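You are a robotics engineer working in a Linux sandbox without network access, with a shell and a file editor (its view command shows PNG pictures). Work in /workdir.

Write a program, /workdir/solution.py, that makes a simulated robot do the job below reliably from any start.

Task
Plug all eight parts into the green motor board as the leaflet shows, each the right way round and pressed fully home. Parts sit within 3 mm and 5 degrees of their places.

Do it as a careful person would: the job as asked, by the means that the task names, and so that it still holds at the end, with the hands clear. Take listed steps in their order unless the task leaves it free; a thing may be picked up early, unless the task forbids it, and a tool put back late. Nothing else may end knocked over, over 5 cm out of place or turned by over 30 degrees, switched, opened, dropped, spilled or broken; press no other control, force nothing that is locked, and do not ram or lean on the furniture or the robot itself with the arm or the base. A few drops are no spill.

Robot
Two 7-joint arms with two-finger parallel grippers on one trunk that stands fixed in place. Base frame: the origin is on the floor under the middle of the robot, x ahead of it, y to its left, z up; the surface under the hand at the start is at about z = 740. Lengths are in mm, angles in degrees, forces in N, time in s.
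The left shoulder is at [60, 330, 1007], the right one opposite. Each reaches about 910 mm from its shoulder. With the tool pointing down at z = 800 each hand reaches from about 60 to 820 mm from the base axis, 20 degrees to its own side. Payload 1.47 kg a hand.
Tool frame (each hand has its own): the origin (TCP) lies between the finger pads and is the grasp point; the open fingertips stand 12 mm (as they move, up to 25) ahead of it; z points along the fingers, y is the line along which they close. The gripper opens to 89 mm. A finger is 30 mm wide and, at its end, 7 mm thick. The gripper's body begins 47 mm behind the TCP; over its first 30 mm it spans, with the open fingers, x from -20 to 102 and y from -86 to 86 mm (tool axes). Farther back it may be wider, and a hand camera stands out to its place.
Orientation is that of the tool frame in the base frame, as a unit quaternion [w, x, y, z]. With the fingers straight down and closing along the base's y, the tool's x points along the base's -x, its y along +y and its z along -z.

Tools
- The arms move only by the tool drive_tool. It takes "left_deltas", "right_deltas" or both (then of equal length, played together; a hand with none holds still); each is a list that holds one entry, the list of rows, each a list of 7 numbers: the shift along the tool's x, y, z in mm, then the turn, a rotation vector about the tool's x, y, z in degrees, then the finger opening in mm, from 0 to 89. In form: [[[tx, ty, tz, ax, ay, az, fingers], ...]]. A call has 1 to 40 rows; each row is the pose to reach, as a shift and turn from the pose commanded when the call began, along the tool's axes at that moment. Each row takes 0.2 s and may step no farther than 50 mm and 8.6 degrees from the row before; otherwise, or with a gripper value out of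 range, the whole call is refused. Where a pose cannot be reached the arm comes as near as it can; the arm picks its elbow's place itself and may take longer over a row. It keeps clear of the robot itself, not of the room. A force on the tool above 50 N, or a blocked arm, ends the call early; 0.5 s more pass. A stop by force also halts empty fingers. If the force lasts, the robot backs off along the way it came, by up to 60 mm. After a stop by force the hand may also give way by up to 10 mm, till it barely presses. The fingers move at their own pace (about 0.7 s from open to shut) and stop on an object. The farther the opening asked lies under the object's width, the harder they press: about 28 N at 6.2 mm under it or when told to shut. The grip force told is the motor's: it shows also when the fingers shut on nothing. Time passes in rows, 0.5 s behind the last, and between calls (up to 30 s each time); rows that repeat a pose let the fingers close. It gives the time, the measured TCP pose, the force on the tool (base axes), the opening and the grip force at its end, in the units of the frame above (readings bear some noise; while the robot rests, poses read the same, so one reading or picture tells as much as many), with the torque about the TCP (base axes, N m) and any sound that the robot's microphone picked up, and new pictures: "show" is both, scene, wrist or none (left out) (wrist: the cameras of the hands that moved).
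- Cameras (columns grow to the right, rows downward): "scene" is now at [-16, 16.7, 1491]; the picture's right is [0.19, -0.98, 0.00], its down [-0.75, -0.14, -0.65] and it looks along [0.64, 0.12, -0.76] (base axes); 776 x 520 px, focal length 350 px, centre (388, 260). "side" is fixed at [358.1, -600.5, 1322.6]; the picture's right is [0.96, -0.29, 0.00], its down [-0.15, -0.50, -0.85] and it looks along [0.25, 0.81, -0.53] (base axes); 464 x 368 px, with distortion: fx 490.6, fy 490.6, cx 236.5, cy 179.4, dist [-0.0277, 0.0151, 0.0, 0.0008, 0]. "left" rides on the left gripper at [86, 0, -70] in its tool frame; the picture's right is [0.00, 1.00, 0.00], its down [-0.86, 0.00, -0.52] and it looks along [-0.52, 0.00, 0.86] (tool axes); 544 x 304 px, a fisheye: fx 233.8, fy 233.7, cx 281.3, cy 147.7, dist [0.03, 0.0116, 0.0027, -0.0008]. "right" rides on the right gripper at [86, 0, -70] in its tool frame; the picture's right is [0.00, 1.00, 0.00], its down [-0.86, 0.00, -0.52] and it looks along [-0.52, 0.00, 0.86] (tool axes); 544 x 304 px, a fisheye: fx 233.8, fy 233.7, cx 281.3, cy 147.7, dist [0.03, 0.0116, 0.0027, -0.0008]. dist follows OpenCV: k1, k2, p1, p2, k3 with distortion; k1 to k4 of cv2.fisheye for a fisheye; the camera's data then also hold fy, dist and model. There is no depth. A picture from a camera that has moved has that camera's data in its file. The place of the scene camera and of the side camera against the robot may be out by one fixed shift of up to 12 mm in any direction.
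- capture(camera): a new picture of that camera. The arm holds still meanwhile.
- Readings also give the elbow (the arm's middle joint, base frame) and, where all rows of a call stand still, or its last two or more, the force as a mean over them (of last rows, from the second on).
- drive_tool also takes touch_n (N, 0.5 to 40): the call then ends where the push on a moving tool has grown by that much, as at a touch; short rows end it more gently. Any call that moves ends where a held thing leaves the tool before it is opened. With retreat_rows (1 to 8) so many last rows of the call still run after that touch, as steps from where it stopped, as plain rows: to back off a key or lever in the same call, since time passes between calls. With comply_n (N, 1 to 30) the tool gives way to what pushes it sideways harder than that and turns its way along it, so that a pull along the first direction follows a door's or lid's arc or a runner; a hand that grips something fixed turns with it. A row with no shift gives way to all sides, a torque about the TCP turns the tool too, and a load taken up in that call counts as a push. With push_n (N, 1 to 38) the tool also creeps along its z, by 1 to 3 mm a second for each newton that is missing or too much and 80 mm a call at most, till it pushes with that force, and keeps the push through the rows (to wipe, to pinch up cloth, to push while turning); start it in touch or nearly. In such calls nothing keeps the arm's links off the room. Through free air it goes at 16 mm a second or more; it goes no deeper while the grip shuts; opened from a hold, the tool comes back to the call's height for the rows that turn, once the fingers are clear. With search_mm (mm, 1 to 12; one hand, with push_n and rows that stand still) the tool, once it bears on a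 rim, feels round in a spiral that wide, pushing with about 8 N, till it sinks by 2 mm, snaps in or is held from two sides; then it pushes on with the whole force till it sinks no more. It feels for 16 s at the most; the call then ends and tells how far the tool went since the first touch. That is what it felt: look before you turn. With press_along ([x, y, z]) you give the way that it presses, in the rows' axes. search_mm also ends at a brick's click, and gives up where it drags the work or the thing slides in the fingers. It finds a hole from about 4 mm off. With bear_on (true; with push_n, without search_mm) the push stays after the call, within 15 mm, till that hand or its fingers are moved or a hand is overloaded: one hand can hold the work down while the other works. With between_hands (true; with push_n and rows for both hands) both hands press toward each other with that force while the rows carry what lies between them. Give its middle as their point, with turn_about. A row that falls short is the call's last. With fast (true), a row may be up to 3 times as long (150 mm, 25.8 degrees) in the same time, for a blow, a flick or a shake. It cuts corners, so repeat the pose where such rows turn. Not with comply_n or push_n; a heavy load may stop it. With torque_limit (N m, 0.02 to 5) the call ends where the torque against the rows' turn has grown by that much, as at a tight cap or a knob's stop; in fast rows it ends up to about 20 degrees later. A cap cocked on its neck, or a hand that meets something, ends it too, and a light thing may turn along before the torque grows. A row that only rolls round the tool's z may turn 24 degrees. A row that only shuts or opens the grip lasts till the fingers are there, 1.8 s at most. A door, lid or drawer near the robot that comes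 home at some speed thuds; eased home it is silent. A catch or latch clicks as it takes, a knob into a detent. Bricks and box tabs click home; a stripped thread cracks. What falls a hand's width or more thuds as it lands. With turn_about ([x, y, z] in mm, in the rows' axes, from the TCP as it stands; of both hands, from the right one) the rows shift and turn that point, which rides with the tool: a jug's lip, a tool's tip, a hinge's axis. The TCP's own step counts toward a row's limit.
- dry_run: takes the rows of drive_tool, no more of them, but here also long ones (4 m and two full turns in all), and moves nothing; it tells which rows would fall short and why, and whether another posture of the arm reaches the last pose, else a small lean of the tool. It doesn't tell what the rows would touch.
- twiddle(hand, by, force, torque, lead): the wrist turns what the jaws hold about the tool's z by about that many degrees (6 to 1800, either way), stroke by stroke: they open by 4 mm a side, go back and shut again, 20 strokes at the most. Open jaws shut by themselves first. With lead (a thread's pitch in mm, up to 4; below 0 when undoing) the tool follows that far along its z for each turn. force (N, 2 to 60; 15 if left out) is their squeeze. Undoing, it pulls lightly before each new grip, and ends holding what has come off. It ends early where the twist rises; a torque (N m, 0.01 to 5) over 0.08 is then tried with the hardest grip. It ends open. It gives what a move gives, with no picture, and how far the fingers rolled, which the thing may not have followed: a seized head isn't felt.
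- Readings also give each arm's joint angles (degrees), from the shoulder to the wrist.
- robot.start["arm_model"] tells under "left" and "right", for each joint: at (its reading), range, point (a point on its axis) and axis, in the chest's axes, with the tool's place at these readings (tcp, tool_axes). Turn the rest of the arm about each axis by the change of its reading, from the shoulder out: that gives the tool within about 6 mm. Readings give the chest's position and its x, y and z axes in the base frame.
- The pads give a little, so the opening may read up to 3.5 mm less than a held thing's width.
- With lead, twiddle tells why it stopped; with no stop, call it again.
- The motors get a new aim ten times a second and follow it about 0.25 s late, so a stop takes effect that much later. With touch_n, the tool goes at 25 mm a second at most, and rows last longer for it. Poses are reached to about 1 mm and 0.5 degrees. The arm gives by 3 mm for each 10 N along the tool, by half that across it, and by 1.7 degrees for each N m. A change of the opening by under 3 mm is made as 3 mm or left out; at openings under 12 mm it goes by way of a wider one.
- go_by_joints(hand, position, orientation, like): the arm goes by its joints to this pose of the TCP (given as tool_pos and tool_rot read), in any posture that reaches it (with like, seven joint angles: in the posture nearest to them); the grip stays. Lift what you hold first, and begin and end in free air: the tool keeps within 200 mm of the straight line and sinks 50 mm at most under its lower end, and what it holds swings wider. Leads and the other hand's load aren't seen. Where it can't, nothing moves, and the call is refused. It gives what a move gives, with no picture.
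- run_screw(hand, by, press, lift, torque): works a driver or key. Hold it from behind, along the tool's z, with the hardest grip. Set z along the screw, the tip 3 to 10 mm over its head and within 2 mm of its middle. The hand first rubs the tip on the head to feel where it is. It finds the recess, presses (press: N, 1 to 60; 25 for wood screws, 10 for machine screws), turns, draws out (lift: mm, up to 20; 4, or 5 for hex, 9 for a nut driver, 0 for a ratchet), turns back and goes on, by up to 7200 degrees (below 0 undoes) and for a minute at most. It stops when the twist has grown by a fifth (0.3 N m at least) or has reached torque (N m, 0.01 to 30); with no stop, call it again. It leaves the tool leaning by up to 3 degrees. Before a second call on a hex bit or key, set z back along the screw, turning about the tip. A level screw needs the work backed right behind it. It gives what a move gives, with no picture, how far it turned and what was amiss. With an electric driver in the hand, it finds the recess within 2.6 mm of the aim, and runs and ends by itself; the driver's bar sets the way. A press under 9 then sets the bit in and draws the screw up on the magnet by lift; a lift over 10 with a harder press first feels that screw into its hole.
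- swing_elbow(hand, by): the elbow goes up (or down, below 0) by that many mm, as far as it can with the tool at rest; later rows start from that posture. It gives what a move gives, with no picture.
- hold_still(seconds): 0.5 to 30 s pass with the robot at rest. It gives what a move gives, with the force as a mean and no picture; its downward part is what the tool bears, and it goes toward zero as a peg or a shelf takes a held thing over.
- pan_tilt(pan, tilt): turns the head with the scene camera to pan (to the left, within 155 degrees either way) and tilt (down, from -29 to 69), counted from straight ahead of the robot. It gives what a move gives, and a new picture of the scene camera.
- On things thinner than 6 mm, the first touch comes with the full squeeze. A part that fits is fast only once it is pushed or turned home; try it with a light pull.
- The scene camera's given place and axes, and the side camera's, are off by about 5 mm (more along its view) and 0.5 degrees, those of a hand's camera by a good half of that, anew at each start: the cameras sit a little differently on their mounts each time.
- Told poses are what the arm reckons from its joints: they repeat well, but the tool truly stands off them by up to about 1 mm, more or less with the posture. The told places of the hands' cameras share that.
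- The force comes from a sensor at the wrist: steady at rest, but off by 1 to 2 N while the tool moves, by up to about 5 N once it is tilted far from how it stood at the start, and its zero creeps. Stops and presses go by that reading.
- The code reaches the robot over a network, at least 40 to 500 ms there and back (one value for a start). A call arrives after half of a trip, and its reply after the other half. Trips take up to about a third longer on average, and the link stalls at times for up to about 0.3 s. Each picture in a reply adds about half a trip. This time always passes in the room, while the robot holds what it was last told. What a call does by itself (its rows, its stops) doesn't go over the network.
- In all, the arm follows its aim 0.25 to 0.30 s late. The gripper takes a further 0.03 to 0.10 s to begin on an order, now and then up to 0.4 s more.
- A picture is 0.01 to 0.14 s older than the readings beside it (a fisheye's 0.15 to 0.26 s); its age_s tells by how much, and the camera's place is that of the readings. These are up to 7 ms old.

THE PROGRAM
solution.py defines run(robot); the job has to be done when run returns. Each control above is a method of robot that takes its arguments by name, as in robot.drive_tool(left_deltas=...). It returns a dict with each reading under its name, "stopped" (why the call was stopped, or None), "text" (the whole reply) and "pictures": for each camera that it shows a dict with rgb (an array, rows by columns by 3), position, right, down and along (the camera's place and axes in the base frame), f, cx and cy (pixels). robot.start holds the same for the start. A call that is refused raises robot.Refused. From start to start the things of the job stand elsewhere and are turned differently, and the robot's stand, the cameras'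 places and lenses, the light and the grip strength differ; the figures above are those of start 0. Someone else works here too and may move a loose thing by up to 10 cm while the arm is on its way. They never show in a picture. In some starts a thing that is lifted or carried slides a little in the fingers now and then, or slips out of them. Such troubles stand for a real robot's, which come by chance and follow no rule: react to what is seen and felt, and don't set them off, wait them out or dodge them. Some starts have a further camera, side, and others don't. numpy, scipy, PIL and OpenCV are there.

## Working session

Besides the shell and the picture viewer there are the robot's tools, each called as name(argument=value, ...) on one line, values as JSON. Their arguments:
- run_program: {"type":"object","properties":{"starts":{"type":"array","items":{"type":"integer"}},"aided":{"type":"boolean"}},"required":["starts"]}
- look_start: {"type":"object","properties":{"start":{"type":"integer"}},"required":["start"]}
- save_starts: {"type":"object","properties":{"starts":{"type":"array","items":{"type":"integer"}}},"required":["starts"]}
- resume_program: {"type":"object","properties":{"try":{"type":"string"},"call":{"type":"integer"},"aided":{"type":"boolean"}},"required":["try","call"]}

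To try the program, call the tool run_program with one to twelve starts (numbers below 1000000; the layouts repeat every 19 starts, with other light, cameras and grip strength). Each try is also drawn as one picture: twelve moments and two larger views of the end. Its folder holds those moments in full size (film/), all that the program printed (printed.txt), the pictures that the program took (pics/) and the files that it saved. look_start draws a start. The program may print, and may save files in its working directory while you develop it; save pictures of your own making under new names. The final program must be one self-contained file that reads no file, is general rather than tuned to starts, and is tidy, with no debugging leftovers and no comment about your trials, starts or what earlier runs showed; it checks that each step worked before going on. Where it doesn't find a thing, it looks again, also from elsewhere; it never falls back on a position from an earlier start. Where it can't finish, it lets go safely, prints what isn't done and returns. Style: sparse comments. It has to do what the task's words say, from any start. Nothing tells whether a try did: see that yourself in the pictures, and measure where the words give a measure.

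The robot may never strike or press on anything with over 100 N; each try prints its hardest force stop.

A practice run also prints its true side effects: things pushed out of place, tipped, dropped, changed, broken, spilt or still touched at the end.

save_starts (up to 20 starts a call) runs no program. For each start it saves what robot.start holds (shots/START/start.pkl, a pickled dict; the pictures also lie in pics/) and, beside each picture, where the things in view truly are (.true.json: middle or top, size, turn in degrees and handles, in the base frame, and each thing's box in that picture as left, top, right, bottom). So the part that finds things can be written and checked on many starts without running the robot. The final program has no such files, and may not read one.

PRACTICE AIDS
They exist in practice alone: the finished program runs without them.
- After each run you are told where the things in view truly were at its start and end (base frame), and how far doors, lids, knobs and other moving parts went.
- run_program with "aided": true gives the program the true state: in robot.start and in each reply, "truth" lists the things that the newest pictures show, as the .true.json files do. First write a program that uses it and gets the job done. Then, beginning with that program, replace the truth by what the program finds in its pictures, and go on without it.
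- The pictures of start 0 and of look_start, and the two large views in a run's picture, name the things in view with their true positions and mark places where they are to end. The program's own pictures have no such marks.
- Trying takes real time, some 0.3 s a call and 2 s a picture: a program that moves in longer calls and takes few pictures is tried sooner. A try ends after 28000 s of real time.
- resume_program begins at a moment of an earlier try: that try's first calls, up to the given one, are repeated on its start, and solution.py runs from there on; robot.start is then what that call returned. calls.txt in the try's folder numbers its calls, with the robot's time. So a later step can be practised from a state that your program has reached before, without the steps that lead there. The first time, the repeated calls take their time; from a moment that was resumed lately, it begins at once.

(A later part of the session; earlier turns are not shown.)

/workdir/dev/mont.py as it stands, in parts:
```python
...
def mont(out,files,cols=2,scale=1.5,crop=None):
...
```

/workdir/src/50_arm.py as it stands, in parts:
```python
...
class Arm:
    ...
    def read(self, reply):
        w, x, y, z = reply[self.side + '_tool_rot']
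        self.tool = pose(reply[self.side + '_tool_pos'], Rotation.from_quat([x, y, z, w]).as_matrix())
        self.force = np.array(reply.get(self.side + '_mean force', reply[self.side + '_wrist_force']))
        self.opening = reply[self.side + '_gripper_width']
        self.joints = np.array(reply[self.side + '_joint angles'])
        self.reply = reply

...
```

```bash
cd /workdir; ls; ls src dev runs; wc -l src/*.py dev/*.py; cat src/00_head.py src/10_solid.py src/15_models.py
```

```text
__pycache__
dev
pics
runs
shots
solution.py
src
start0
v
dev:
b17.pkl
base.py
bb2.py
bundle_board.py
cam.py
e1.py
e2.py
e3.py
e4.py
e5.py
e6.py
e7.py
fit_board.py
fit_parts.py
fp.npy
kin.py
lib.py
mk.sh
mont.py
shapefit.py

runs:
002_start13
003_start13
004_start10
005_start17
006_start17
007_start17
008_start17

src:
00_head.py
10_solid.py
15_models.py
20_view.py
30_track.py
50_arm.py
   91 src/00_head.py
  107 src/10_solid.py
   82 src/15_models.py
  119 src/20_view.py
   45 src/30_track.py
   44 src/50_arm.py
   74 dev/base.py
   75 dev/bb2.py
   77 dev/bundle_board.py
    7 dev/cam.py
   23 dev/e1.py
   16 dev/e2.py
   12 dev/e3.py
   40 dev/e4.py
   34 dev/e5.py
   21 dev/e6.py
   36 dev/e7.py
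   58 dev/fit_board.py
   77 dev/fit_parts.py
   29 dev/kin.py
   13 dev/lib.py
   21 dev/mont.py
    8 dev/shapefit.py
 1109 total
"""Plugs the eight parts into the motor board in the leaflet's order.

Lengths are in mm and angles in degrees; poses are 4 x 4 matrices.
"""
import itertools

import cv2
import numpy as np
from scipy.spatial import ConvexHull
from scipy.spatial.transform import Rotation

X, Y, Z = np.eye(3)


class Trouble(Exception):
    """A step didn't work."""


# ---------------------------------------------------------------- geometry

def pose(p=(0, 0, 0), R=None):
    T = np.eye(4)
    T[:3, 3] = p
    if R is not None:
        T[:3, :3] = R
    return T


def shift(x=0., y=0., z=0.):
    return pose((x, y, z))


def turn(axis, degrees):
    return pose(R=cv2.Rodrigues(np.radians(degrees) * np.asarray(axis, float))[0])


def step(d):
    """The pose for a shift d[:3] and a rotation vector d[3:]."""
    return pose(d[:3], cv2.Rodrigues(np.radians(d[3:6]))[0])


def unstep(T):
    return np.r_[T[:3, 3], Rotation.from_matrix(T[:3, :3]).as_rotvec(degrees=True)]


def inv(T):
    return pose(-T[:3, 3] @ T[:3, :3], T[:3, :3].T)


def apply(T, points):
    return np.asarray(points, float) @ T[:3, :3].T + T[:3, 3]


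def norm(v):
    return np.linalg.norm(v, axis=-1)


def unit(v):
    return v / (norm(v)[..., None] + 1e-12)


def wrap(a):
    return (a + 180) % 360 - 180


def heading(v):
    return np.degrees(np.arctan2(v[1], v[0]))


def angle(a, b):
    return np.degrees(np.arccos(np.clip(unit(a) @ unit(b), -1, 1)))


def gap(A, B):
    """Distance and angle between two poses."""
    d = unstep(inv(A) @ B)
    return norm(d[:3]), norm(d[3:])


def blend(A, B, t):
    return A @ step(t * unstep(inv(A) @ B))


def raised(T, dz):
    return shift(z=dz) @ T


def aim(p, azimuth, lean=0.):
    """A tool pose with its camera side toward azimuth, and raised by lean."""
    return pose(p) @ turn(Z, azimuth) @ turn(Y, -lean) @ turn(X, 180)


# ---------------------------------------------------------------- solids

class Prism:
    """An upright convex block. Thin ones are drawn, but hide nothing."""

    def __init__(self, outline, z0, z1, colour, thin=False):
        self.outline, self.z0, self.z1 = np.array(outline, float), z0, z1
        self.colour, self.thin = colour, thin
        along = unit(np.roll(self.outline, -1, 0) - self.outline)
        sides = np.c_[along[:, 1], -along[:, 0], np.zeros(len(along))]
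        self.normals = np.r_[sides, [Z, -Z]]
        self.offsets = np.r_[(sides[:, :2] * self.outline).sum(1), z1, -z0]
        self.corners = np.array([[x, y, z] for z in (z0, z1) for x, y in self.outline])
        self.lo, self.hi = self.corners.min(0), self.corners.max(0)

    def holds(self, points, margin):
        return (points @ self.normals.T - self.offsets).max(1) < margin

    def hides(self, points, eye, margin):
        ray = eye - points
        rate = ray @ self.normals.T
        room = self.offsets + margin - points @ self.normals.T
        t = room / np.where(np.abs(rate) < 1e-9, 1e-9, rate)
        enter = np.where(rate < -1e-9, t, 0).max(1)
        leave = np.where(rate >= -1e-9, t, 1).min(1)
        return np.maximum(enter, 0) < np.minimum(leave, 1)

    def edges(self):
        """Ends, the two faces' normals, and each face's width across the edge."""
        n, high = len(self.outline), self.z1 - self.z0
        for i in range(n):
            a, b, side = self.outline[i], self.outline[(i + 1) % n], self.normals[i]
            across = np.ptp(self.outline @ side[:2])
            yield np.r_[a, self.z1], np.r_[b, self.z1], side, Z, high, across
            yield np.r_[a, self.z0], np.r_[b, self.z0], side, -Z, high, across
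            yield (np.r_[a, self.z0], np.r_[a, self.z1], side, self.normals[(i - 1) % n],
                   norm(b - a), norm(a - self.outline[i - 1]))

    def skin(self, pitch):
        """Points on the faces, with the normal scaled by the area each stands for."""
        def cells(length):
            n = max(1, round(length / pitch))
            return (np.arange(n) + .5) / n

        size = self.hi - self.lo
        for i, a in enumerate(self.outline):
            b = self.outline[(i + 1) % len(self.outline)]
            us, vs = cells(norm(b - a)), cells(size[2])
            area = norm(b - a) * size[2] / len(us) / len(vs)
            for u, v in itertools.product(us, vs):
                yield np.r_[a + u * (b - a), self.z0 + v * size[2], self.normals[i] * area]
        us, vs = cells(size[0]), cells(size[1])
        area = size[0] * size[1] / len(us) / len(vs)
        for u, v, top in itertools.product(us, vs, (0, 1)):
            p = self.lo + size * (u, v, top)
            if self.holds(p[None], 1e-6)[0]:
                yield np.r_[p, Z * area * (2 * top - 1)]


def box(x, y, w, d, z0, z1, colour=None, thin=False):
    return Prism([(x + i * w / 2, y + j * d / 2) for i, j in ((-1, -1), (1, -1), (1, 1), (-1, 1))],
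                 z0, z1, colour, thin)


def drum(x, y, r, z0, z1, colour=None, thin=False):
    a = np.arange(20) * np.pi / 10
    return Prism(np.c_[x + r * np.cos(a), y + r * np.sin(a)], z0, z1, colour, thin)


def hidden(prisms, points, eye, margin):
    out = np.zeros(len(points), bool)
    for p in prisms:
        if not p.thin:
            out |= p.hides(points, eye, margin)
    return out


class Shape:
    """Prisms, sampled along their edges and over their faces."""

    def __init__(self, prisms, pitch=1.):
        self.prisms = prisms
        rows = []
        for k, p in enumerate(prisms):
            for a, b, n1, n2, w1, w2 in p.edges():
                length = norm(b - a)
                inset = .8 if len(p.outline) == 4 or a[2] != b[2] else .3
                if length > 2 * inset + .3:
                    n = max(1, round((length - 2 * inset) / pitch))
                    for t in inset + (np.arange(n) + .5) / n * (length - 2 * inset):
                        rows.append(np.r_[a + unit(b - a) * t, unit(b - a), n1, n2, w1, w2, k])
        rows = np.array(rows)
        self.at, self.along, self.n1, self.n2 = (rows[:, i:i + 3] for i in (0, 3, 6, 9))
        self.w1, self.w2, self.owner = rows[:, 12], rows[:, 13], rows[:, 14].astype(int)

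    def outline(self, eye):
        """Edge samples seen from eye, and how wide (in radians) the narrower face beside them looks."""
        ray = eye - self.at
        c1, c2 = (unit(ray) * self.n1).sum(1), (unit(ray) * self.n2).sum(1)
        rim = c1 * c2 < 0
        crease = (c1 > 0) & (c2 > 0) & ((self.n1 * self.n2).sum(1) < .5)
        width = np.where(rim, np.inf, np.minimum(c1 * self.w1, c2 * self.w2) / norm(ray))
        i = np.flatnonzero(rim | crease)
        i = i[~hidden(self.prisms, self.at[i], eye, -.05)]
        return i, width[i]


# ---------------------------------------------------------------- the things

TABLE = 740.
PCB_HIGH, FOAM_HIGH, HEADER, PIN = 17.6, 12., 8.5, 6.


def pin_rows(apart, count, axis, z1):
    spots = [(k * apart, (i - (count - 1) / 2) * 2.54) for k in (-1, 1) for i in range(count)]
    return np.array([(b, a) if axis == 0 else (a, b) for a, b in spots]), z1


class Kind:
    """A part; its frame lies at the middle of its foot, turned as on the board."""

    def __init__(self, name, colour, prisms, order=2, pins=None, rim=HEADER, depth=PIN):
        self.name, self.colour, self.prisms, self.order = name, colour, prisms, order
        self.pins, self.rim, self.depth = pins, rim, depth
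        self.shape = Shape(prisms)
        self.height = max(p.z1 for p in prisms)
        self.middle = np.array([0, 0, self.height * .6])


CPU = Kind('processor module', 'blue', [
    box(0, 0, 47.8, 23.8, 8.5, 10, 'blue'), box(-18.5, 0, 12.8, 11.9, 10, 20.4, 'grey'),
    box(6, 0, 20, 15, 10, 12.4, 'grey')], 1)
DRIVER = Kind('motor driver', 'purple', [
    box(0, 0, 19.9, 29.9, 8.5, 10, 'purple'), box(0, -4, 12.9, 13.9, 10, 22.3, 'grey'),
    drum(0, 10, 4, 10, 17, 'yellow')], 1)
RELAY = Kind('relay', 'orange', [box(0, 0, 21.6, 17.6, 7.6, 29.3, 'orange')])
FUSE = Kind('fuse', 'red', [box(0, 0, 5.6, 18.8, 19, 20.5, 'red'), box(0, 0, 4.8, 18.4, 7, 19, 'red')])
PLUG = Kind('terminal plug', 'green', [box(0, 0, 14.8, 21.8, 6.1, 20.5, 'green')])
KNOB = Kind('speed knob', 'black', [drum(0, 0, 9.3, 0, 15.8, 'black'), drum(0, 0, 6.6, 16.6, 16.8, 'grey')],
            0, rim=19., depth=10.)

# The leaflet's steps, with each socket's place on the board.
SOCKETS = [(CPU, -46, -24), (DRIVER, -58, 25), (DRIVER, -16, 25), (DRIVER, 26, 25),
           (RELAY, 42, -24), (FUSE, 73, -24), (PLUG, 66, 25), (KNOB, 6, -24)]
OUTLINES = [(-46, -24, 51.6, 27.6), (-58, 25, 23.6, 33.6), (-16, 25, 23.6, 33.6), (26, 25, 23.6, 33.6),
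            (42, -24, 25.6, 21.6), (73, -24, 9.6, 22.6), (66, 25, 18.6, 25.6), (6, -24, 21.6, 21.6)]
FITTINGS = ([box(x + k * 8.2, 25, 4.05, 22.1, 0, 8.25) for x in (-58, -16, 26) for k in (-1, 1)]
            + [box(66 + k * 4, 25, 4.05, 19.6, 0, 8.25) for k in (-1, 1)]
            + [box(-46, -24 + k * 10.2, 42.4, 4.05, 0, 8.25) for k in (-1, 1)]
            + [box(42 + k * 7, -24, 4.05, 14.5, 0, 8.25) for k in (-1, 1)]
            + [box(73, -24, 4.05, 17.1, 0, 8.25), box(6, -24, 12, 12, 0, 8), drum(6, -24, 3, 8, 18.5)])
PCB = box(0, 0, 169.9, 109.9, -1.6, 0)
BOARD = Shape(FITTINGS + [PCB], 2.5)


def printed_lines():
    rows = []
    for x, y, w, d in OUTLINES:
        for k in (-.5, .5):
            rows += [(x + k * w, y + t, 0, 0, 1, 0) for t in np.arange(2 - d / 2, d / 2 - 1.9, 1.5)]
            rows += [(x + t, y + k * d, 0, 1, 0, 0) for t in np.arange(2 - w / 2, w / 2 - 1.9, 1.5)]
    return np.hsplit(np.array(rows), 2)


LINE_AT, LINE_ALONG = printed_lines()


def tip_reach(opening):
    """How far the fingertips stand ahead of the TCP."""
    return np.sqrt(55 ** 2 - ((opening - 17) / 2) ** 2) - 29.4


def fingers(opening):
    t, w = tip_reach(opening), opening / 2
    return [p for k in (-1, 1) for p in (
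        box(0, k * (w + 3.5), 30, 7, t - 40, t - .8), box(0, k * (w + 9.5), 17, 5, t - 40, t - 5),
        box(0, k * (w + 12), 30, 22, t - 75, t - 38))]


def in_sight(view, points, others=(), margin=.6):
    """Which of these points (base frame) neither the gripper nor the (prisms, pose) pairs hide."""
    eye, ok = view.eye[:3, 3], np.ones(len(points), bool)
    palm = box(0, 0, 42, 110, -90, -47)
    for prisms, T in [(fingers(view.opening) + [palm], view.tool), *others]:
        back = inv(T)
        ok &= ~hidden(prisms, apply(back, points), apply(back, eye), margin)
    return ok
```

```bash
cd /workdir; cat src/20_view.py src/30_track.py src/50_arm.py; cat dev/e7.py dev/lib.py dev/mk.sh dev/kin.py
```

```text
# ---------------------------------------------------------------- pictures

CAMERA = pose((86, 0, -70), [[0, -.8562, -.5166], [1, 0, 0], [0, -.5166, .8562]])


class Camera:
    """A hand camera's correction: mount shift and turn, focal scale (%), centre shift."""
    SPREAD = np.array([4, 4, 4, .4, .4, .4, .5, 1.5, 1.5])

    def __init__(self, error=np.zeros(9)):
        self.error = error
        self.mount = CAMERA @ step(error[:6])


class View:
    """A hand camera's picture, with the tool's pose and opening when it was taken."""

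    def __init__(self, picture, tool, opening, camera):
        self.data, self.tool, self.opening, self.camera = picture, tool, opening, camera
        self.rgb = np.ascontiguousarray(picture['rgb'])
        self.soft = cv2.GaussianBlur(self.rgb.astype(np.float32), (0, 0), .6)

    @property
    def eye(self):
        return self.tool @ self.camera.mount

    def lens(self, error=None):
        e, d = self.camera.error if error is None else error, self.data
        return np.array([d['f'], d['fy']]) * (1 + e[6] / 100), np.array([d['cx'], d['cy']]) + e[7:9]

    def bend(self, t):
        k, s = self.data['dist'], t * t
        return t * (1 + s * (k[0] + s * (k[1] + s * (k[2] + s * k[3]))))

    def project(self, p, error=None):
        """Pixels of points given in the camera's frame."""
        f, centre = self.lens(error)
        r = np.hypot(p[..., 0], p[..., 1]) + 1e-9
        return centre + f * p[..., :2] * (self.bend(np.arctan2(r, p[..., 2])) / r)[..., None]

    def pixels(self, points):
        return self.project(apply(inv(self.eye), points))

    def rays(self, pixels):
        f, centre = self.lens()
        m = (np.asarray(pixels, float) - centre) / f
        t = r = norm(m)
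        for _ in range(6):
            t = t - (self.bend(t) - r) / 1.1
        d = np.concatenate([unit(m) * np.sin(t)[..., None], np.cos(t)[..., None]], -1)
        return d @ self.eye[:3, :3].T

    def on_level(self, pixels, z):
        d, o = self.rays(pixels), self.eye[:3, 3]
        return o + d * ((z - o[2]) / np.minimum(d[..., 2], -1e-3))[..., None]

    def shows(self, uv, border=5):
        h, w = self.rgb.shape[:2]
        return ((uv[..., 1] > border) & (uv[..., 1] < h - 1 - border) & (uv[..., 0] < w - 1 - border)
                & (norm(uv - self.lens()[1]) < 262 - border))


def sample(image, uv, how=cv2.INTER_LINEAR):
    uv = uv.astype(np.float32)
    return cv2.remap(image, uv[..., 0], uv[..., 1], how, borderMode=cv2.BORDER_REPLICATE)


def find_marks(view, T, at, along, span, lines=False):
    """Searches across modelled edges (or bright lines) of a thing at T in the camera's frame.

    Gives the points found, their pixels, the normals there and their contrast.
    """
    uv = view.project(apply(T, at))
    tangent = unit(view.project(apply(T, at + .2 * along)) - uv)
    normal = np.c_[-tangent[:, 1], tangent[:, 0]]
    if not len(at):
        return at, uv, normal, np.zeros(0)
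    reach = 7 if lines else 2
    s = np.arange(-round(span * 3) - reach - 1, round(span * 3) + reach + 2) / 3
    grid = uv[:, None] + normal[:, None] * s[:, None]
    profile = sum(sample(view.soft, grid + tangent[:, None] * k, cv2.INTER_CUBIC) for k in (-1, 0, 1)) / 3
    before, here, after = profile[:, :-2 * reach], profile[:, reach:-reach], profile[:, 2 * reach:]
    if lines:
        response = (here - (before + after) / 2)[..., ::2].mean(2)
        strength = np.minimum(here - before, here - after)[..., ::2].mean(2)
        strength = np.where(strength > .55 * response, strength, 0)
    else:
        response = strength = norm(after - before)
    s = s[reach + 1:-reach - 1]
    left, mid, right = response[:, :-2], response[:, 1:-1], response[:, 2:]
    peaks = np.where((mid >= left) & (mid > right), strength[:, 1:-1], 0)
    j = (np.maximum(peaks, 0) ** .5 * np.exp(-(s / span) ** 2)).argmax(1)
    i = np.arange(len(j))
    offset = s[j] + np.clip((left - right)[i, j] / np.minimum((left - 2 * mid + right)[i, j], -1e-6), -1, 1) / 6
    return at, uv + normal * offset[:, None], normal, peaks[i, j] * view.shows(uv)


def settle(x, spread, misses, scale, start=None, noise=.3):
    """One robust Gauss-Newton step; x is held toward start by spread. Gives x and its covariance."""
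    r = misses(x)
    J = np.stack([(misses(x + 1e-3 * e) - r) * 1e3 for e in np.eye(len(x))], 1)
    prior, pull = np.diag(np.asarray(spread, float) ** -2), x - (0 if start is None else start)
    d = np.zeros(len(x))
    for _ in range(6):
        w = 1 / (1 + ((r + J @ d) / scale) ** 2) ** 2 / noise ** 2
        H = J.T @ (J * w[:, None]) + prior
        d = -np.linalg.solve(H, J.T @ (w * r) + prior @ pull)
    return x + d, np.linalg.inv(H)


def miss(view, T, marks, error=None):
    at, uv, normal = marks[:3]
    return ((view.project(apply(T, at), error) - uv) * normal).sum(1)


def strong(marks, least):
    return tuple(m[marks[3] > least] for m in marks)


# ---------------------------------------------------------------- fitting models to pictures

def edge_marks(shape, view, T, span, others=(), margin=.6):
    i, width = shape.outline(apply(inv(T), view.eye[:3, 3]))
    i = i[width * view.data['f'] > 3.5]
    i = i[in_sight(view, apply(T, shape.at[i]), others, margin)]
    return find_marks(view, inv(view.eye) @ T, shape.at[i], shape.along[i], span)


def line_marks(view, T, span, others=()):
    i = in_sight(view, apply(T, LINE_AT), [(FITTINGS, T), *others])
    i &= view.shows(view.pixels(apply(T, LINE_AT)))
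    return find_marks(view, inv(view.eye) @ T, LINE_AT[i], LINE_ALONG[i], span, lines=True)


class Fit:
    """A pose refined on marks(view, pose, span); it may move by spread in the given frame."""

    def __init__(self, marks, views, T, frame, spread, spans=(5, 3, 2, 1.5), least=8):
        x, rest = np.zeros(6), inv(frame) @ T
        eyes = [inv(v.eye) @ frame for v in views]

        def misses(x):
            moved = step(x) @ rest
            return np.concatenate([miss(v, e @ moved, m) for v, e, m in zip(views, eyes, good)])

        for span in spans:
            found = [marks(v, frame @ step(x) @ rest, span) for v in views]
            good = [strong(m, least) for m in found]
            x, cov = settle(x, spread, misses, span * .6)
        self.pose, self.moved, self.doubt = frame @ step(x) @ rest, x, np.sqrt(np.diag(cov))
        self.count = int((np.abs(misses(x)) < .8).sum())
        self.support = self.count / max(1, sum(len(m[0]) for m in found))


def fit_board(views, T, others=(), spread=(4, 4, .6, .2, .2, 2), spans=(5, 3, 2, 1.5), at=(0, 0, 0)):
    return Fit(lambda v, T, span: line_marks(v, T, span, others), views, T, T @ pose(at), spread, spans, 6)


def fit_part(kind, views, T, axes, spread, others=(), spans=(5, 3, 2, 1.5), margin=.6):
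    frame = pose(apply(T, kind.middle), axes)
    return Fit(lambda v, T, span: edge_marks(kind.shape, v, T, span, others, margin),
               views, T, frame, spread, spans)


# ---------------------------------------------------------------- the arms

class Arm:
    def __init__(self, robot, side):
        self.robot, self.side, self.camera = robot, side, Camera()
        self.read(robot.start)
        self.aimed, self.grip = self.tool, 89.

    def read(self, reply):
        w, x, y, z = reply[self.side + '_tool_rot']
        self.tool = pose(reply[self.side + '_tool_pos'], Rotation.from_quat([x, y, z, w]).as_matrix())
        self.force = np.array(reply.get(self.side + '_mean force', reply[self.side + '_wrist_force']))
        self.opening = reply[self.side + '_gripper_width']
        self.joints = np.array(reply[self.side + '_joint angles'])
        self.reply = reply

    def move(self, goal=None, grip=None, pace=25., rest=0, **how):
        """Goes straight to goal at pace mm a row; tells whether it got there without a stop."""
        start, goal = self.aimed, self.aimed if goal is None else goal
        self.grip = self.grip if grip is None else float(np.clip(grip, 0, 89))
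        d = unstep(inv(start) @ goal)
        n = int(np.clip(np.ceil(max(norm(d[:3]) / pace, norm(d[3:]) / 7)), 1, 40 - rest))
        rows = [[*map(float, d * min(1, k / n)), self.grip] for k in range(1, n + rest + 1)]
        self.read(self.robot.drive_tool(**{self.side + '_deltas': [rows]}, **how))
        got = (inv(start) @ self.tool)[:3, 3]
        if self.reply['stopped'] and norm(d[:3]) > 0:
            goal = start @ step(d * np.clip(got @ d[:3] / (d[:3] @ d[:3]), 0, 1))
        far, turned = gap(goal, self.tool)
        astray = far > 2.5 or turned > 1.5
        self.aimed = self.tool if astray else goal
        return not (astray or self.reply['stopped'])

    def look(self):
        self.move(rest=1, show='wrist')
        return View(self.reply['pictures'][self.side], self.tool, self.opening, self.camera)

    def jump(self, goal, like=None):
        x, y, z, w = Rotation.from_matrix(goal[:3, :3]).as_quat()
        how = {} if like is None else {'like': [float(a) for a in like]}
        self.read(self.robot.go_by_joints(hand=self.side, position=goal[:3, 3].tolist(),
                                          orientation=[w, x, y, z], **how))
        self.aimed = goal

import pickle
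def run(robot):
    np.set_printoptions(precision=2, suppress=True)
    L, Rr = Arm(robot, 'left'), Arm(robot, 'right')
    L.camera = Camera(np.array([2.37, 0.89, -4.86, -0.15, 0.01, -0.02, 0.05, -1.08, -0.6]))
    Rr.move(aim([350, -400, 1000], 180))
    B = shift(542.2, 212.2, 757.8) @ turn(Z, -15.24)
    log = []
    kind, sx, sy = SOCKETS[4]
    P = shift(600, -25, 752) @ turn(Z, -90)
    G = aim([0, 0, 12 + 25.5], 90)
    L.jump(raised(P @ G, 70))
    L.move(raised(P @ G, 35), 32, rest=3)
    v = L.look(); f = fit_part(kind, [v], P, np.eye(3), (3, 3, .5, .2, .2, 3)); print(f.moved, f.support); P = f.pose
    L.move(P @ G, pace=10)
    L.move(grip=0, rest=4)
    H = inv(L.tool) @ P
    L.move(raised(L.aimed, 50), pace=10)
    S = B @ shift(sx, sy, kind.rim)
    L.move(raised(S @ inv(H), 50))
    L.move(raised(S @ inv(H), 3), pace=10)
    def measure(tag):
        v = L.look(); log.append((tag, v.data, v.tool, v.opening))
        fp = fit_part(kind, [v], v.tool @ H, v.tool[:3, :3], (2, .5, .3, .5, 5, .5), margin=-.3)
        fb = fit_board([v], B, [(kind.prisms, fp.pose)], spread=(2, 2, 1, .3, .3, 1), at=(sx, sy, 0))
        rel = unstep(inv(fb.pose @ shift(sx, sy, kind.rim)) @ fp.pose)
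        print('   ', tag, 'rel', rel, 'told', unstep(inv(S) @ v.tool @ H)[:3], 'hand', fp.moved[[0, 1, 2, 4]], round(fp.support, 2), fb.count, L.force)
        return rel
    for dx, dy in [(x, 0) for x in (-3, -2, -1.5, -1, -.5, 0, .5, 1, 1.5, 2, 3)] + [(0, y) for y in (-3, -2, -1.5, -1, -.5, .5, 1, 1.5, 2, 3)]:
        print(dx, dy)
        L.move(S @ shift(dx, dy, 2.5) @ inv(H))
        measure('over')
        L.move(S @ shift(dx, dy, -9) @ inv(H), pace=.7, touch_n=3)
        measure('down')
        L.move(S @ shift(dx, dy, 2.5) @ inv(H), pace=3)
    pickle.dump(log, open('log.pkl', 'wb'))
import glob,pickle,sys,os
sys.path.insert(0,'/workdir/dev')
for _f in sorted(glob.glob('/workdir/src/*.py')):
    exec(compile(open(_f).read(),_f,'exec'))
from mont import mont
np.set_printoptions(precision=2,suppress=True,linewidth=170)
def crop(view,c,half=(60,48),k=4,gamma=.7):
    c=np.round(c).astype(int)
    im=cv2.copyMakeBorder(view.rgb[...,::-1],200,200,200,200,0)[c[1]+200-half[1]:c[1]+200+half[1],c[0]+200-half[0]:c[0]+200+half[0]]
    im=cv2.resize((255*(im/255.)**gamma).astype(np.uint8),None,fx=k,fy=k,interpolation=cv2.INTER_CUBIC)
    def dots(uv,col):
        for u in (uv-c+half+.5)*k-.5: cv2.circle(im,(int(u[0]*16),int(u[1]*16)),16,col,-1,cv2.LINE_AA,4)
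    return im,dots
#!/bin/bash
# experiment build: core sources + one experiment file
cd /workdir; cat $(ls src/[0-5]*.py) "$@" > solution.py; python3 -m py_compile solution.py
def skew(a):
    return np.array([[0, -a[2], a[1]], [a[2], 0, -a[0]], [-a[1], a[0], 0]])

def expm(v):
    return cv2.Rodrigues(np.asarray(v, float))[0]

def logm(R):
    return Rot.from_matrix(R).as_rotvec()

class Kin:
    def __init__(s, start, side):
        m = start['arm_model'][side]
        A = np.array(start['chest axes']).T
        c = np.array(start['chest position'])
        s.at = np.array(m['at'])
        s.lo, s.hi = np.array(m['range']).T
        s.pt = np.array(m['point']) @ A.T + c
        s.ax = np.array(m['axis']) @ A.T
        s.ax /= np.linalg.norm(s.ax, axis=1)[:, None]
        s.tcp = A @ m['tcp'] + c
        s.R0 = A @ np.array(m['tool_axes']).T
    def fk(s, q):
        R, t = np.eye(3), np.zeros(3)
        P, W = [], []
        for i in range(7):
            P.append(R @ s.pt[i] + t); W.append(R @ s.ax[i])
            Q = expm(s.ax[i] * np.radians(q[i] - s.at[i]))
            t = t + R @ (s.pt[i] - Q @ s.pt[i]); R = R @ Q
        return R @ s.tcp + t, R @ s.R0, np.array(P), np.array(W)
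```

View /workdir/start0/pics/000_scene.png

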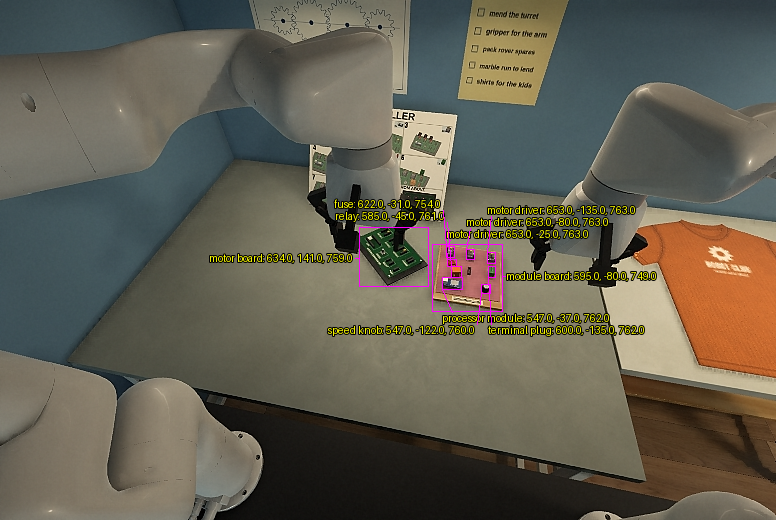

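```bash
cd /workdir; ls v | head -80; ls runs/008_start17 runs/008_start17/film; cat shots/0/pics/000_scene.true.json | head -c 3500; cat runs/008_start17/calls.txt | head -20
```

```text
a.png
b.png
sc0.png
sc1.png
sc2.png
runs/008_start17:
calls.txt
film
film.png
log.pkl
pics
printed.txt
solution.py

runs/008_start17/film:
00_0s.png
01_13s.png
02_30s.png
03_41s.png
04_53s.png
05_63s.png
06_80s.png
07_91s.png
08_106s.png
09_121s.png
10_144s.png
11_154s.png
{"time_s": 0.0, "things": [{"name": "motor board", "centre": [634.0, 141.0, 759.0], "size": [190.0, 130.0, 37.0], "yaw": -137.0, "tilt": 0, "foot_top_z": [740.0, 777.0], "box": [359, 227, 428, 286]}, {"name": "processor module", "centre": [547.0, -37.0, 762.0], "size": [49.0, 24.0, 21.0], "yaw": -90.0, "tilt": 0, "foot_top_z": [752.0, 773.0], "box": [442, 277, 462, 289]}, {"name": "motor driver", "centre": [653.0, -25.0, 763.0], "size": [20.0, 30.0, 23.0], "yaw": -90.0, "tilt": 0, "foot_top_z": [752.0, 775.0], "box": [446, 246, 454, 257]}, {"name": "motor driver", "centre": [653.0, -80.0, 763.0], "size": [20.0, 30.0, 23.0], "yaw": -90.0, "tilt": 0, "foot_top_z": [752.0, 775.0], "box": [466, 249, 474, 259]}, {"name": "motor driver", "centre": [653.0, -135.0, 763.0], "size": [20.0, 30.0, 23.0], "yaw": -90.0, "tilt": 0, "foot_top_z": [752.0, 775.0], "box": [487, 252, 495, 263]}, {"name": "relay", "centre": [585.0, -45.0, 761.0], "size": [22.0, 18.0, 30.0], "yaw": 102.0, "tilt": 90, "foot_top_z": [752.0, 770.0], "box": [451, 266, 461, 277]}, {"name": "fuse", "centre": [622.0, -31.0, 754.0], "size": [6.0, 19.0, 20.0], "yaw": 21.0, "tilt": 86, "foot_top_z": [751.0, 758.0], "box": [447, 259, 456, 266]}, {"name": "terminal plug", "centre": [600.0, -135.0, 762.0], "size": [15.0, 22.0, 21.0], "yaw": -90.0, "tilt": 0, "foot_top_z":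 [752.0, 773.0], "box": [488, 266, 495, 277]}, {"name": "speed knob", "centre": [547.0, -122.0, 760.0], "size": [18.0, 18.0, 17.0], "yaw": -90.0, "tilt": 0, "foot_top_z": [752.0, 769.0], "box": [481, 284, 490, 293]}, {"name": "module board", "centre": [595.0, -80.0, 749.0], "size": [170.0, 190.0, 18.0], "yaw": -90.0, "tilt": 0, "foot_top_z": [740.0, 758.0], "box": [432, 244, 502, 311]}]}1 2.6 s drive_tool
2 6.9 s go_by_joints
3 8.5 s drive_tool
4 9.5 s drive_tool
5 11.0 s drive_tool
6 12.8 s drive_tool
7 14.4 s drive_tool
8 17.3 s drive_tool
9 18.9 s drive_tool
10 19.7 s drive_tool
11 20.7 s drive_tool
12 22.8 s drive_tool
13 23.9 s drive_tool
14 24.8 s drive_tool
15 25.6 s drive_tool
16 26.6 s drive_tool
17 28.4 s drive_tool
18 29.4 s drive_tool
19 30.3 s drive_tool
20 31.1 s drive_tool
```

```bash
cd /workdir; export OMP_NUM_THREADS=1 OPENBLAS_NUM_THREADS=1; cat > dev/t.py <<'E'
exec(open('dev/lib.py').read())
log=pickle.load(open('runs/008_start17/log.pkl','rb'))
l5,T=pickle.load(open('runs/005_start17/log.pkl','rb'))
print(type(l5[0]), len(l5))
ims=[log[0][1]['rgb'][...,::-1], log[1][1]['rgb'][...,::-1]]
for k in (0,5,25,40):
    e=l5[k]
    p=[x for x in e if isinstance(x,dict) and 'rgb' in x]
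    ims.append(p[0]['rgb'][...,::-1])
mont('v/a.png',ims,2,1.5)
E
python3 dev/t.py; cat dev/mont.py; cat dev/e5.py; python3 -c "
import pickle
s=pickle.load(open('shots/17/start.pkl','rb'))
print(s.keys()); print(s['arm_model']); print(s['text'][:1500])"
```

```text
<class 'dict'> 56
import cv2,sys,numpy as np
def mont(out,files,cols=2,scale=1.5,crop=None):
    ims=[]
    for f in files:
        im=cv2.imread(f) if isinstance(f,str) else f
        if crop: im=im[crop[1]:crop[3],crop[0]:crop[2]]
        im=cv2.resize(im,None,fx=scale,fy=scale,interpolation=cv2.INTER_CUBIC)
        if isinstance(f,str): cv2.putText(im,f.split('/')[-1][:-4],(3,14),0,0.5,(0,255,255),1)
        ims.append(im)
    h=max(i.shape[0] for i in ims);w=max(i.shape[1] for i in ims)
    rows=(len(ims)+cols-1)//cols
    M=np.zeros((rows*h,cols*w,3),np.uint8)
    for k,i in enumerate(ims):
        if i.ndim==2: i=np.dstack([i]*3)
        M[k//cols*h:k//cols*h+i.shape[0],k%cols*w:k%cols*w+i.shape[1]]=i
    cv2.imwrite(out,M)
if __name__=='__main__':
    a=sys.argv
    crop=None
    if ',' in a[4]: crop=list(map(int,a[4].split(','))); a.pop(4)
    mont(a[1],a[4:],int(a[2]),float(a[3]),crop)
def run(robot):
    np.set_printoptions(precision=2, suppress=True)
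    L, Rr = Arm(robot, 'left'), Arm(robot, 'right')
    log = []
    def camtool(pic):
        Rc = np.stack([pic['right'], pic['down'], pic['along']], 1)
        N = np.array([[0, 1, 0], [-0.8562, 0, -0.5166], [-0.5166, 0, 0.8562]]).T
        R = Rc @ N.T
        return pic['position'] - R @ CAM_P, R
    Rr.go([350, -400, 1000])
    jgo(L, [420, 100, 900], tool_R(0))
    for tgt in ([420, 60, 800], [420, 63, 800], [420, 63, 790]):
        r = L.go(tgt, tool_R(0), show='wrist'); print('go', r['clock'], L.p - tgt, camtool(r['pictures']['left'])[0] - tgt)
        for k in range(4):
            r = robot.capture(camera='left'); print('  cap', camtool(r['pictures']['left'])[0] - tgt)
        r = robot.hold_still(seconds=1); L.read(r); print('  hold', r['clock'], L.p - tgt)
    for g in (89, 70, 50, 35, 25, 20, 12, 6, 0):
        L.go([420, 63, 772], g=g, hold=4)
        r = L.go(hold=2, show='wrist'); w = L.w
        log.append(dict(side='left', p=L.p, R=L.R, w=w, pic=r['pictures']['left']))
        r = L.go([420, 63, 745], step=1.5, touch_n=3)
        print(g, w, r['stopped'], L.p, L.F)
        r = robot.hold_still(seconds=0.7); L.read(r); print('   ', L.p, L.F, r['left_mean force'])
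        if g == 89: print(r['text'])
        r = L.go(L.cp + [0, 0, 15]); print('   up', L.p - L.cp)
    L.go([450, 60, 850], g=89)
    jgo(Rr, [450, -150, 900], tool_R(90, 60))
    Rr.go([450, -45, 840], tool_R(90, 90), g=89)
    for yaw in (0, 90):
        for g in (89, 35, 20, 0):
            L.go(R=tool_R(yaw), g=g, hold=5)
            r = robot.capture(camera='right')
            log.append(dict(side='right', p=L.p, R=L.R, w=L.w, pic=r['pictures']['right']))
    pickle.dump(log, open('log.pkl', 'wb'))
dict_keys(['stopped', 'text', 'clock', 'left_tool_pos', 'left_tool_rot', 'left_wrist_force', 'left_moment', 'left_gripper_width', 'left_grasp_force', 'left_joint angles', 'left_elbow', 'right_tool_pos', 'right_tool_rot', 'right_wrist_force', 'right_moment', 'right_gripper_width', 'right_grasp_force', 'right_joint angles', 'right_elbow', 'chest position', 'chest axes', 'head pan, tilt', 'pictures', 'arm_model'])
{'left': {'at': [38.26, -18.91, -14.4, 116.65, -4.9, 81.75, -154.75], 'range': [[-175.0, 175.0], [-116.0, 118.0], [-175.0, 175.0], [-3.0, 181.0], [-175.0, 175.0], [-95.0, 178.0], [-175.0, 175.0]], 'point': [[60.0, 330.0, 0.0], [60.0, 330.0, 0.0], [-14.6, 388.8, 277.2], [31.3, 369.3, 293.7], [350.5, 225.5, 320.9], [350.5, 225.5, 320.9], [419.4, 193.4, 223.9]], 'axis': [[0.0, 0.0, -1.0], [0.6192, 0.7852, 0.0], [0.2545, -0.2007, -0.946], [0.415, 0.9062, -0.0806], [-0.8949, 0.4226, 0.1437], [0.4275, 0.904, 0.0039], [-0.0014, -0.0037, 1.0]], 'slides': [False, False, False, False, False, False, False], 'tcp': [419.6, 193.9, 74.1], 'tool_axes': [[-1.0, 0.001, -0.0014], [0.001, 1.0, 0.0037], [0.0014, 0.0037, -1.0]]}, 'right': {'at': [82.31, -28.68, -47.94, 117.87, -21.08, 82.76, -139.06], 'range': [[-175.0, 175.0], [-116.0, 118.0], [-175.0, 175.0], [-3.0, 181.0], [-175.0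, 175.0], [-95.0, 178.0], [-175.0, 175.0]], 'point': [[60.0, -330.0, 0.0], [60.0, -330.0, 0.0], [41.2, -469.3, 257.1], [83.9, -444.0, 273.9], [365.9, -236.7, 302.6], [365.9, -236.7, 302.6], [423.4, -187.0, 205.6]], 'axis': [[0.0, 0.0, 1.0], [-0.991, 0.1338, 0.0], [-0.0642, -0.4756, 0.8773], [-0.5767, 0.7352, 0.3563], [0.75, 0.6493, -0.1259], [-0.6546, 0.756, -0.0005], [0.0004, -0.0003, -1.0]], 'slides': [False, False, False, False, False, False, False], 'tcp': [423.5, -187.0, 55.8], 'tool_axes': [[-1.0, 0.0009, -0.0004], [0.0009, 1.0, -0.0003], [0.0004, -0.0003, -1.0]]}}
clock: 0.0
left_tool_pos: [419.6, 194.2, 1081.1]
left_tool_rot: [0.001, 0.0, 1.0, 0.002]
left_wrist_force: [-0.2, 0.0, -0.3]
left_moment: [-0.01, -0.02, 0.0]
left_gripper_width: 88.7
left_grasp_force: 0.0
left_joint angles: [38.3, -18.9, -14.4, 116.6, -4.9, 81.8, -154.7]
left_elbow: [31.1, 369.1, 1301.1]
right_tool_pos: [423.4, -186.8, 1062.9]
right_tool_rot: [0.0, 0.0, 1.0, 0.0]
right_wrist_force: [0.0, -0.1, 0.0]
right_moment: [0.01, 0.0, 0.0]
right_gripper_width: 88.7
right_grasp_force: 0.1
right_joint angles: [82.3, -28.7, -47.9, 117.9, -21.1, 82.8, -139.1]
right_elbow: [83.9, -443.9, 1281.2]
chest position: [0.1, -0.1, 1006.9]
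chest axes: [[1.0, 0.0004, 0.0], [-0.0004, 1.0, 0.0], [0.0, 0.0, 1.0]]
head pan, tilt: [7.0, 52.5]Traceback (most recent call last):
  File "/workdir/dev/t.py", line 9, in <module>
    ims.append(p[0]['rgb'][...,::-1])
               ~^^^
IndexError: list index out of range
```

View /workdir/v/a.png

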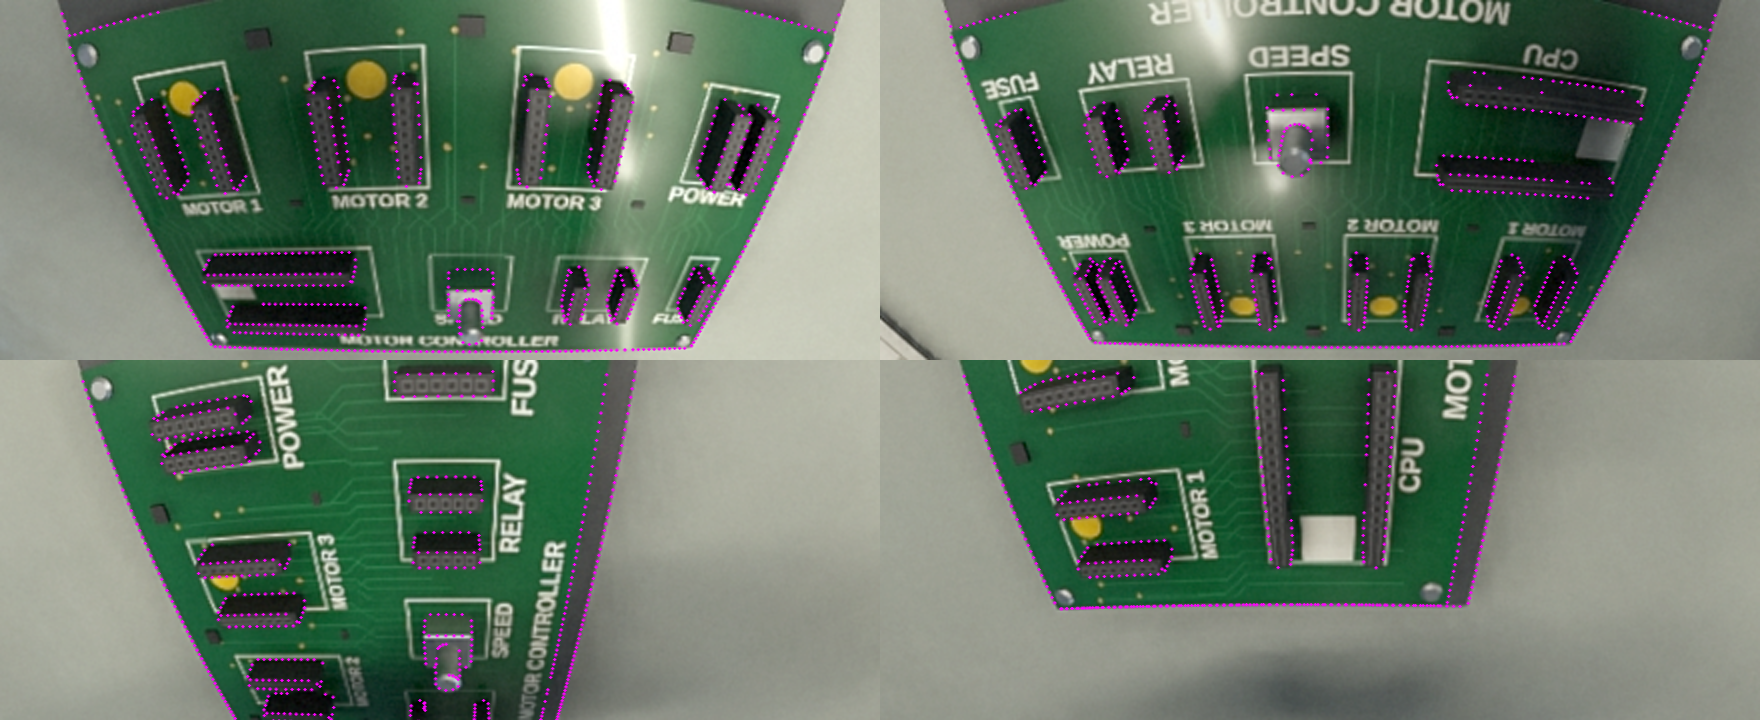

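```bash
cd /workdir; export OMP_NUM_THREADS=1 OPENBLAS_NUM_THREADS=1; cat > dev/t.py <<'E'
exec(open('dev/lib.py').read())
log=pickle.load(open('runs/008_start17/log.pkl','rb'))
l5,T=pickle.load(open('runs/005_start17/log.pkl','rb'))
print(l5[0].keys())
ims=[log[0][1]['rgb'][...,::-1], log[1][1]['rgb'][...,::-1]]
for k in (0,5,25,40):
    ims.append(l5[k]['pic']['rgb'][...,::-1])
mont('v/a.png',ims,2,1.5)
E
python3 dev/t.py; cat shots/17/pics/000_scene.true.json | python3 -c "
import json,sys
for t in json.load(sys.stdin)['things']: print(t['name'],t['centre'],t['yaw'],t['tilt'],t['size'])"
```

```text
dict_keys(['side', 'p', 'R', 'q', 'pic', 'tag'])
motor board [543.0, 213.0, 759.0] -15.0 0 [190.0, 130.0, 37.0]
processor module [547.0, -37.0, 762.0] -90.0 0 [49.0, 24.0, 21.0]
motor driver [653.0, -25.0, 763.0] -90.0 0 [20.0, 30.0, 23.0]
motor driver [653.0, -80.0, 763.0] -90.0 0 [20.0, 30.0, 23.0]
motor driver [653.0, -135.0, 763.0] -90.0 0 [20.0, 30.0, 23.0]
relay [600.0, -25.0, 767.0] -90.0 0 [22.0, 18.0, 30.0]
fuse [600.0, -80.0, 762.0] -90.0 0 [6.0, 19.0, 20.0]
terminal plug [600.0, -135.0, 762.0] -90.0 0 [15.0, 22.0, 21.0]
speed knob [542.0, -107.0, 760.0] 17.0 0 [18.0, 18.0, 17.0]
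module board [595.0, -80.0, 749.0] -90.0 0 [170.0, 190.0, 18.0]
```

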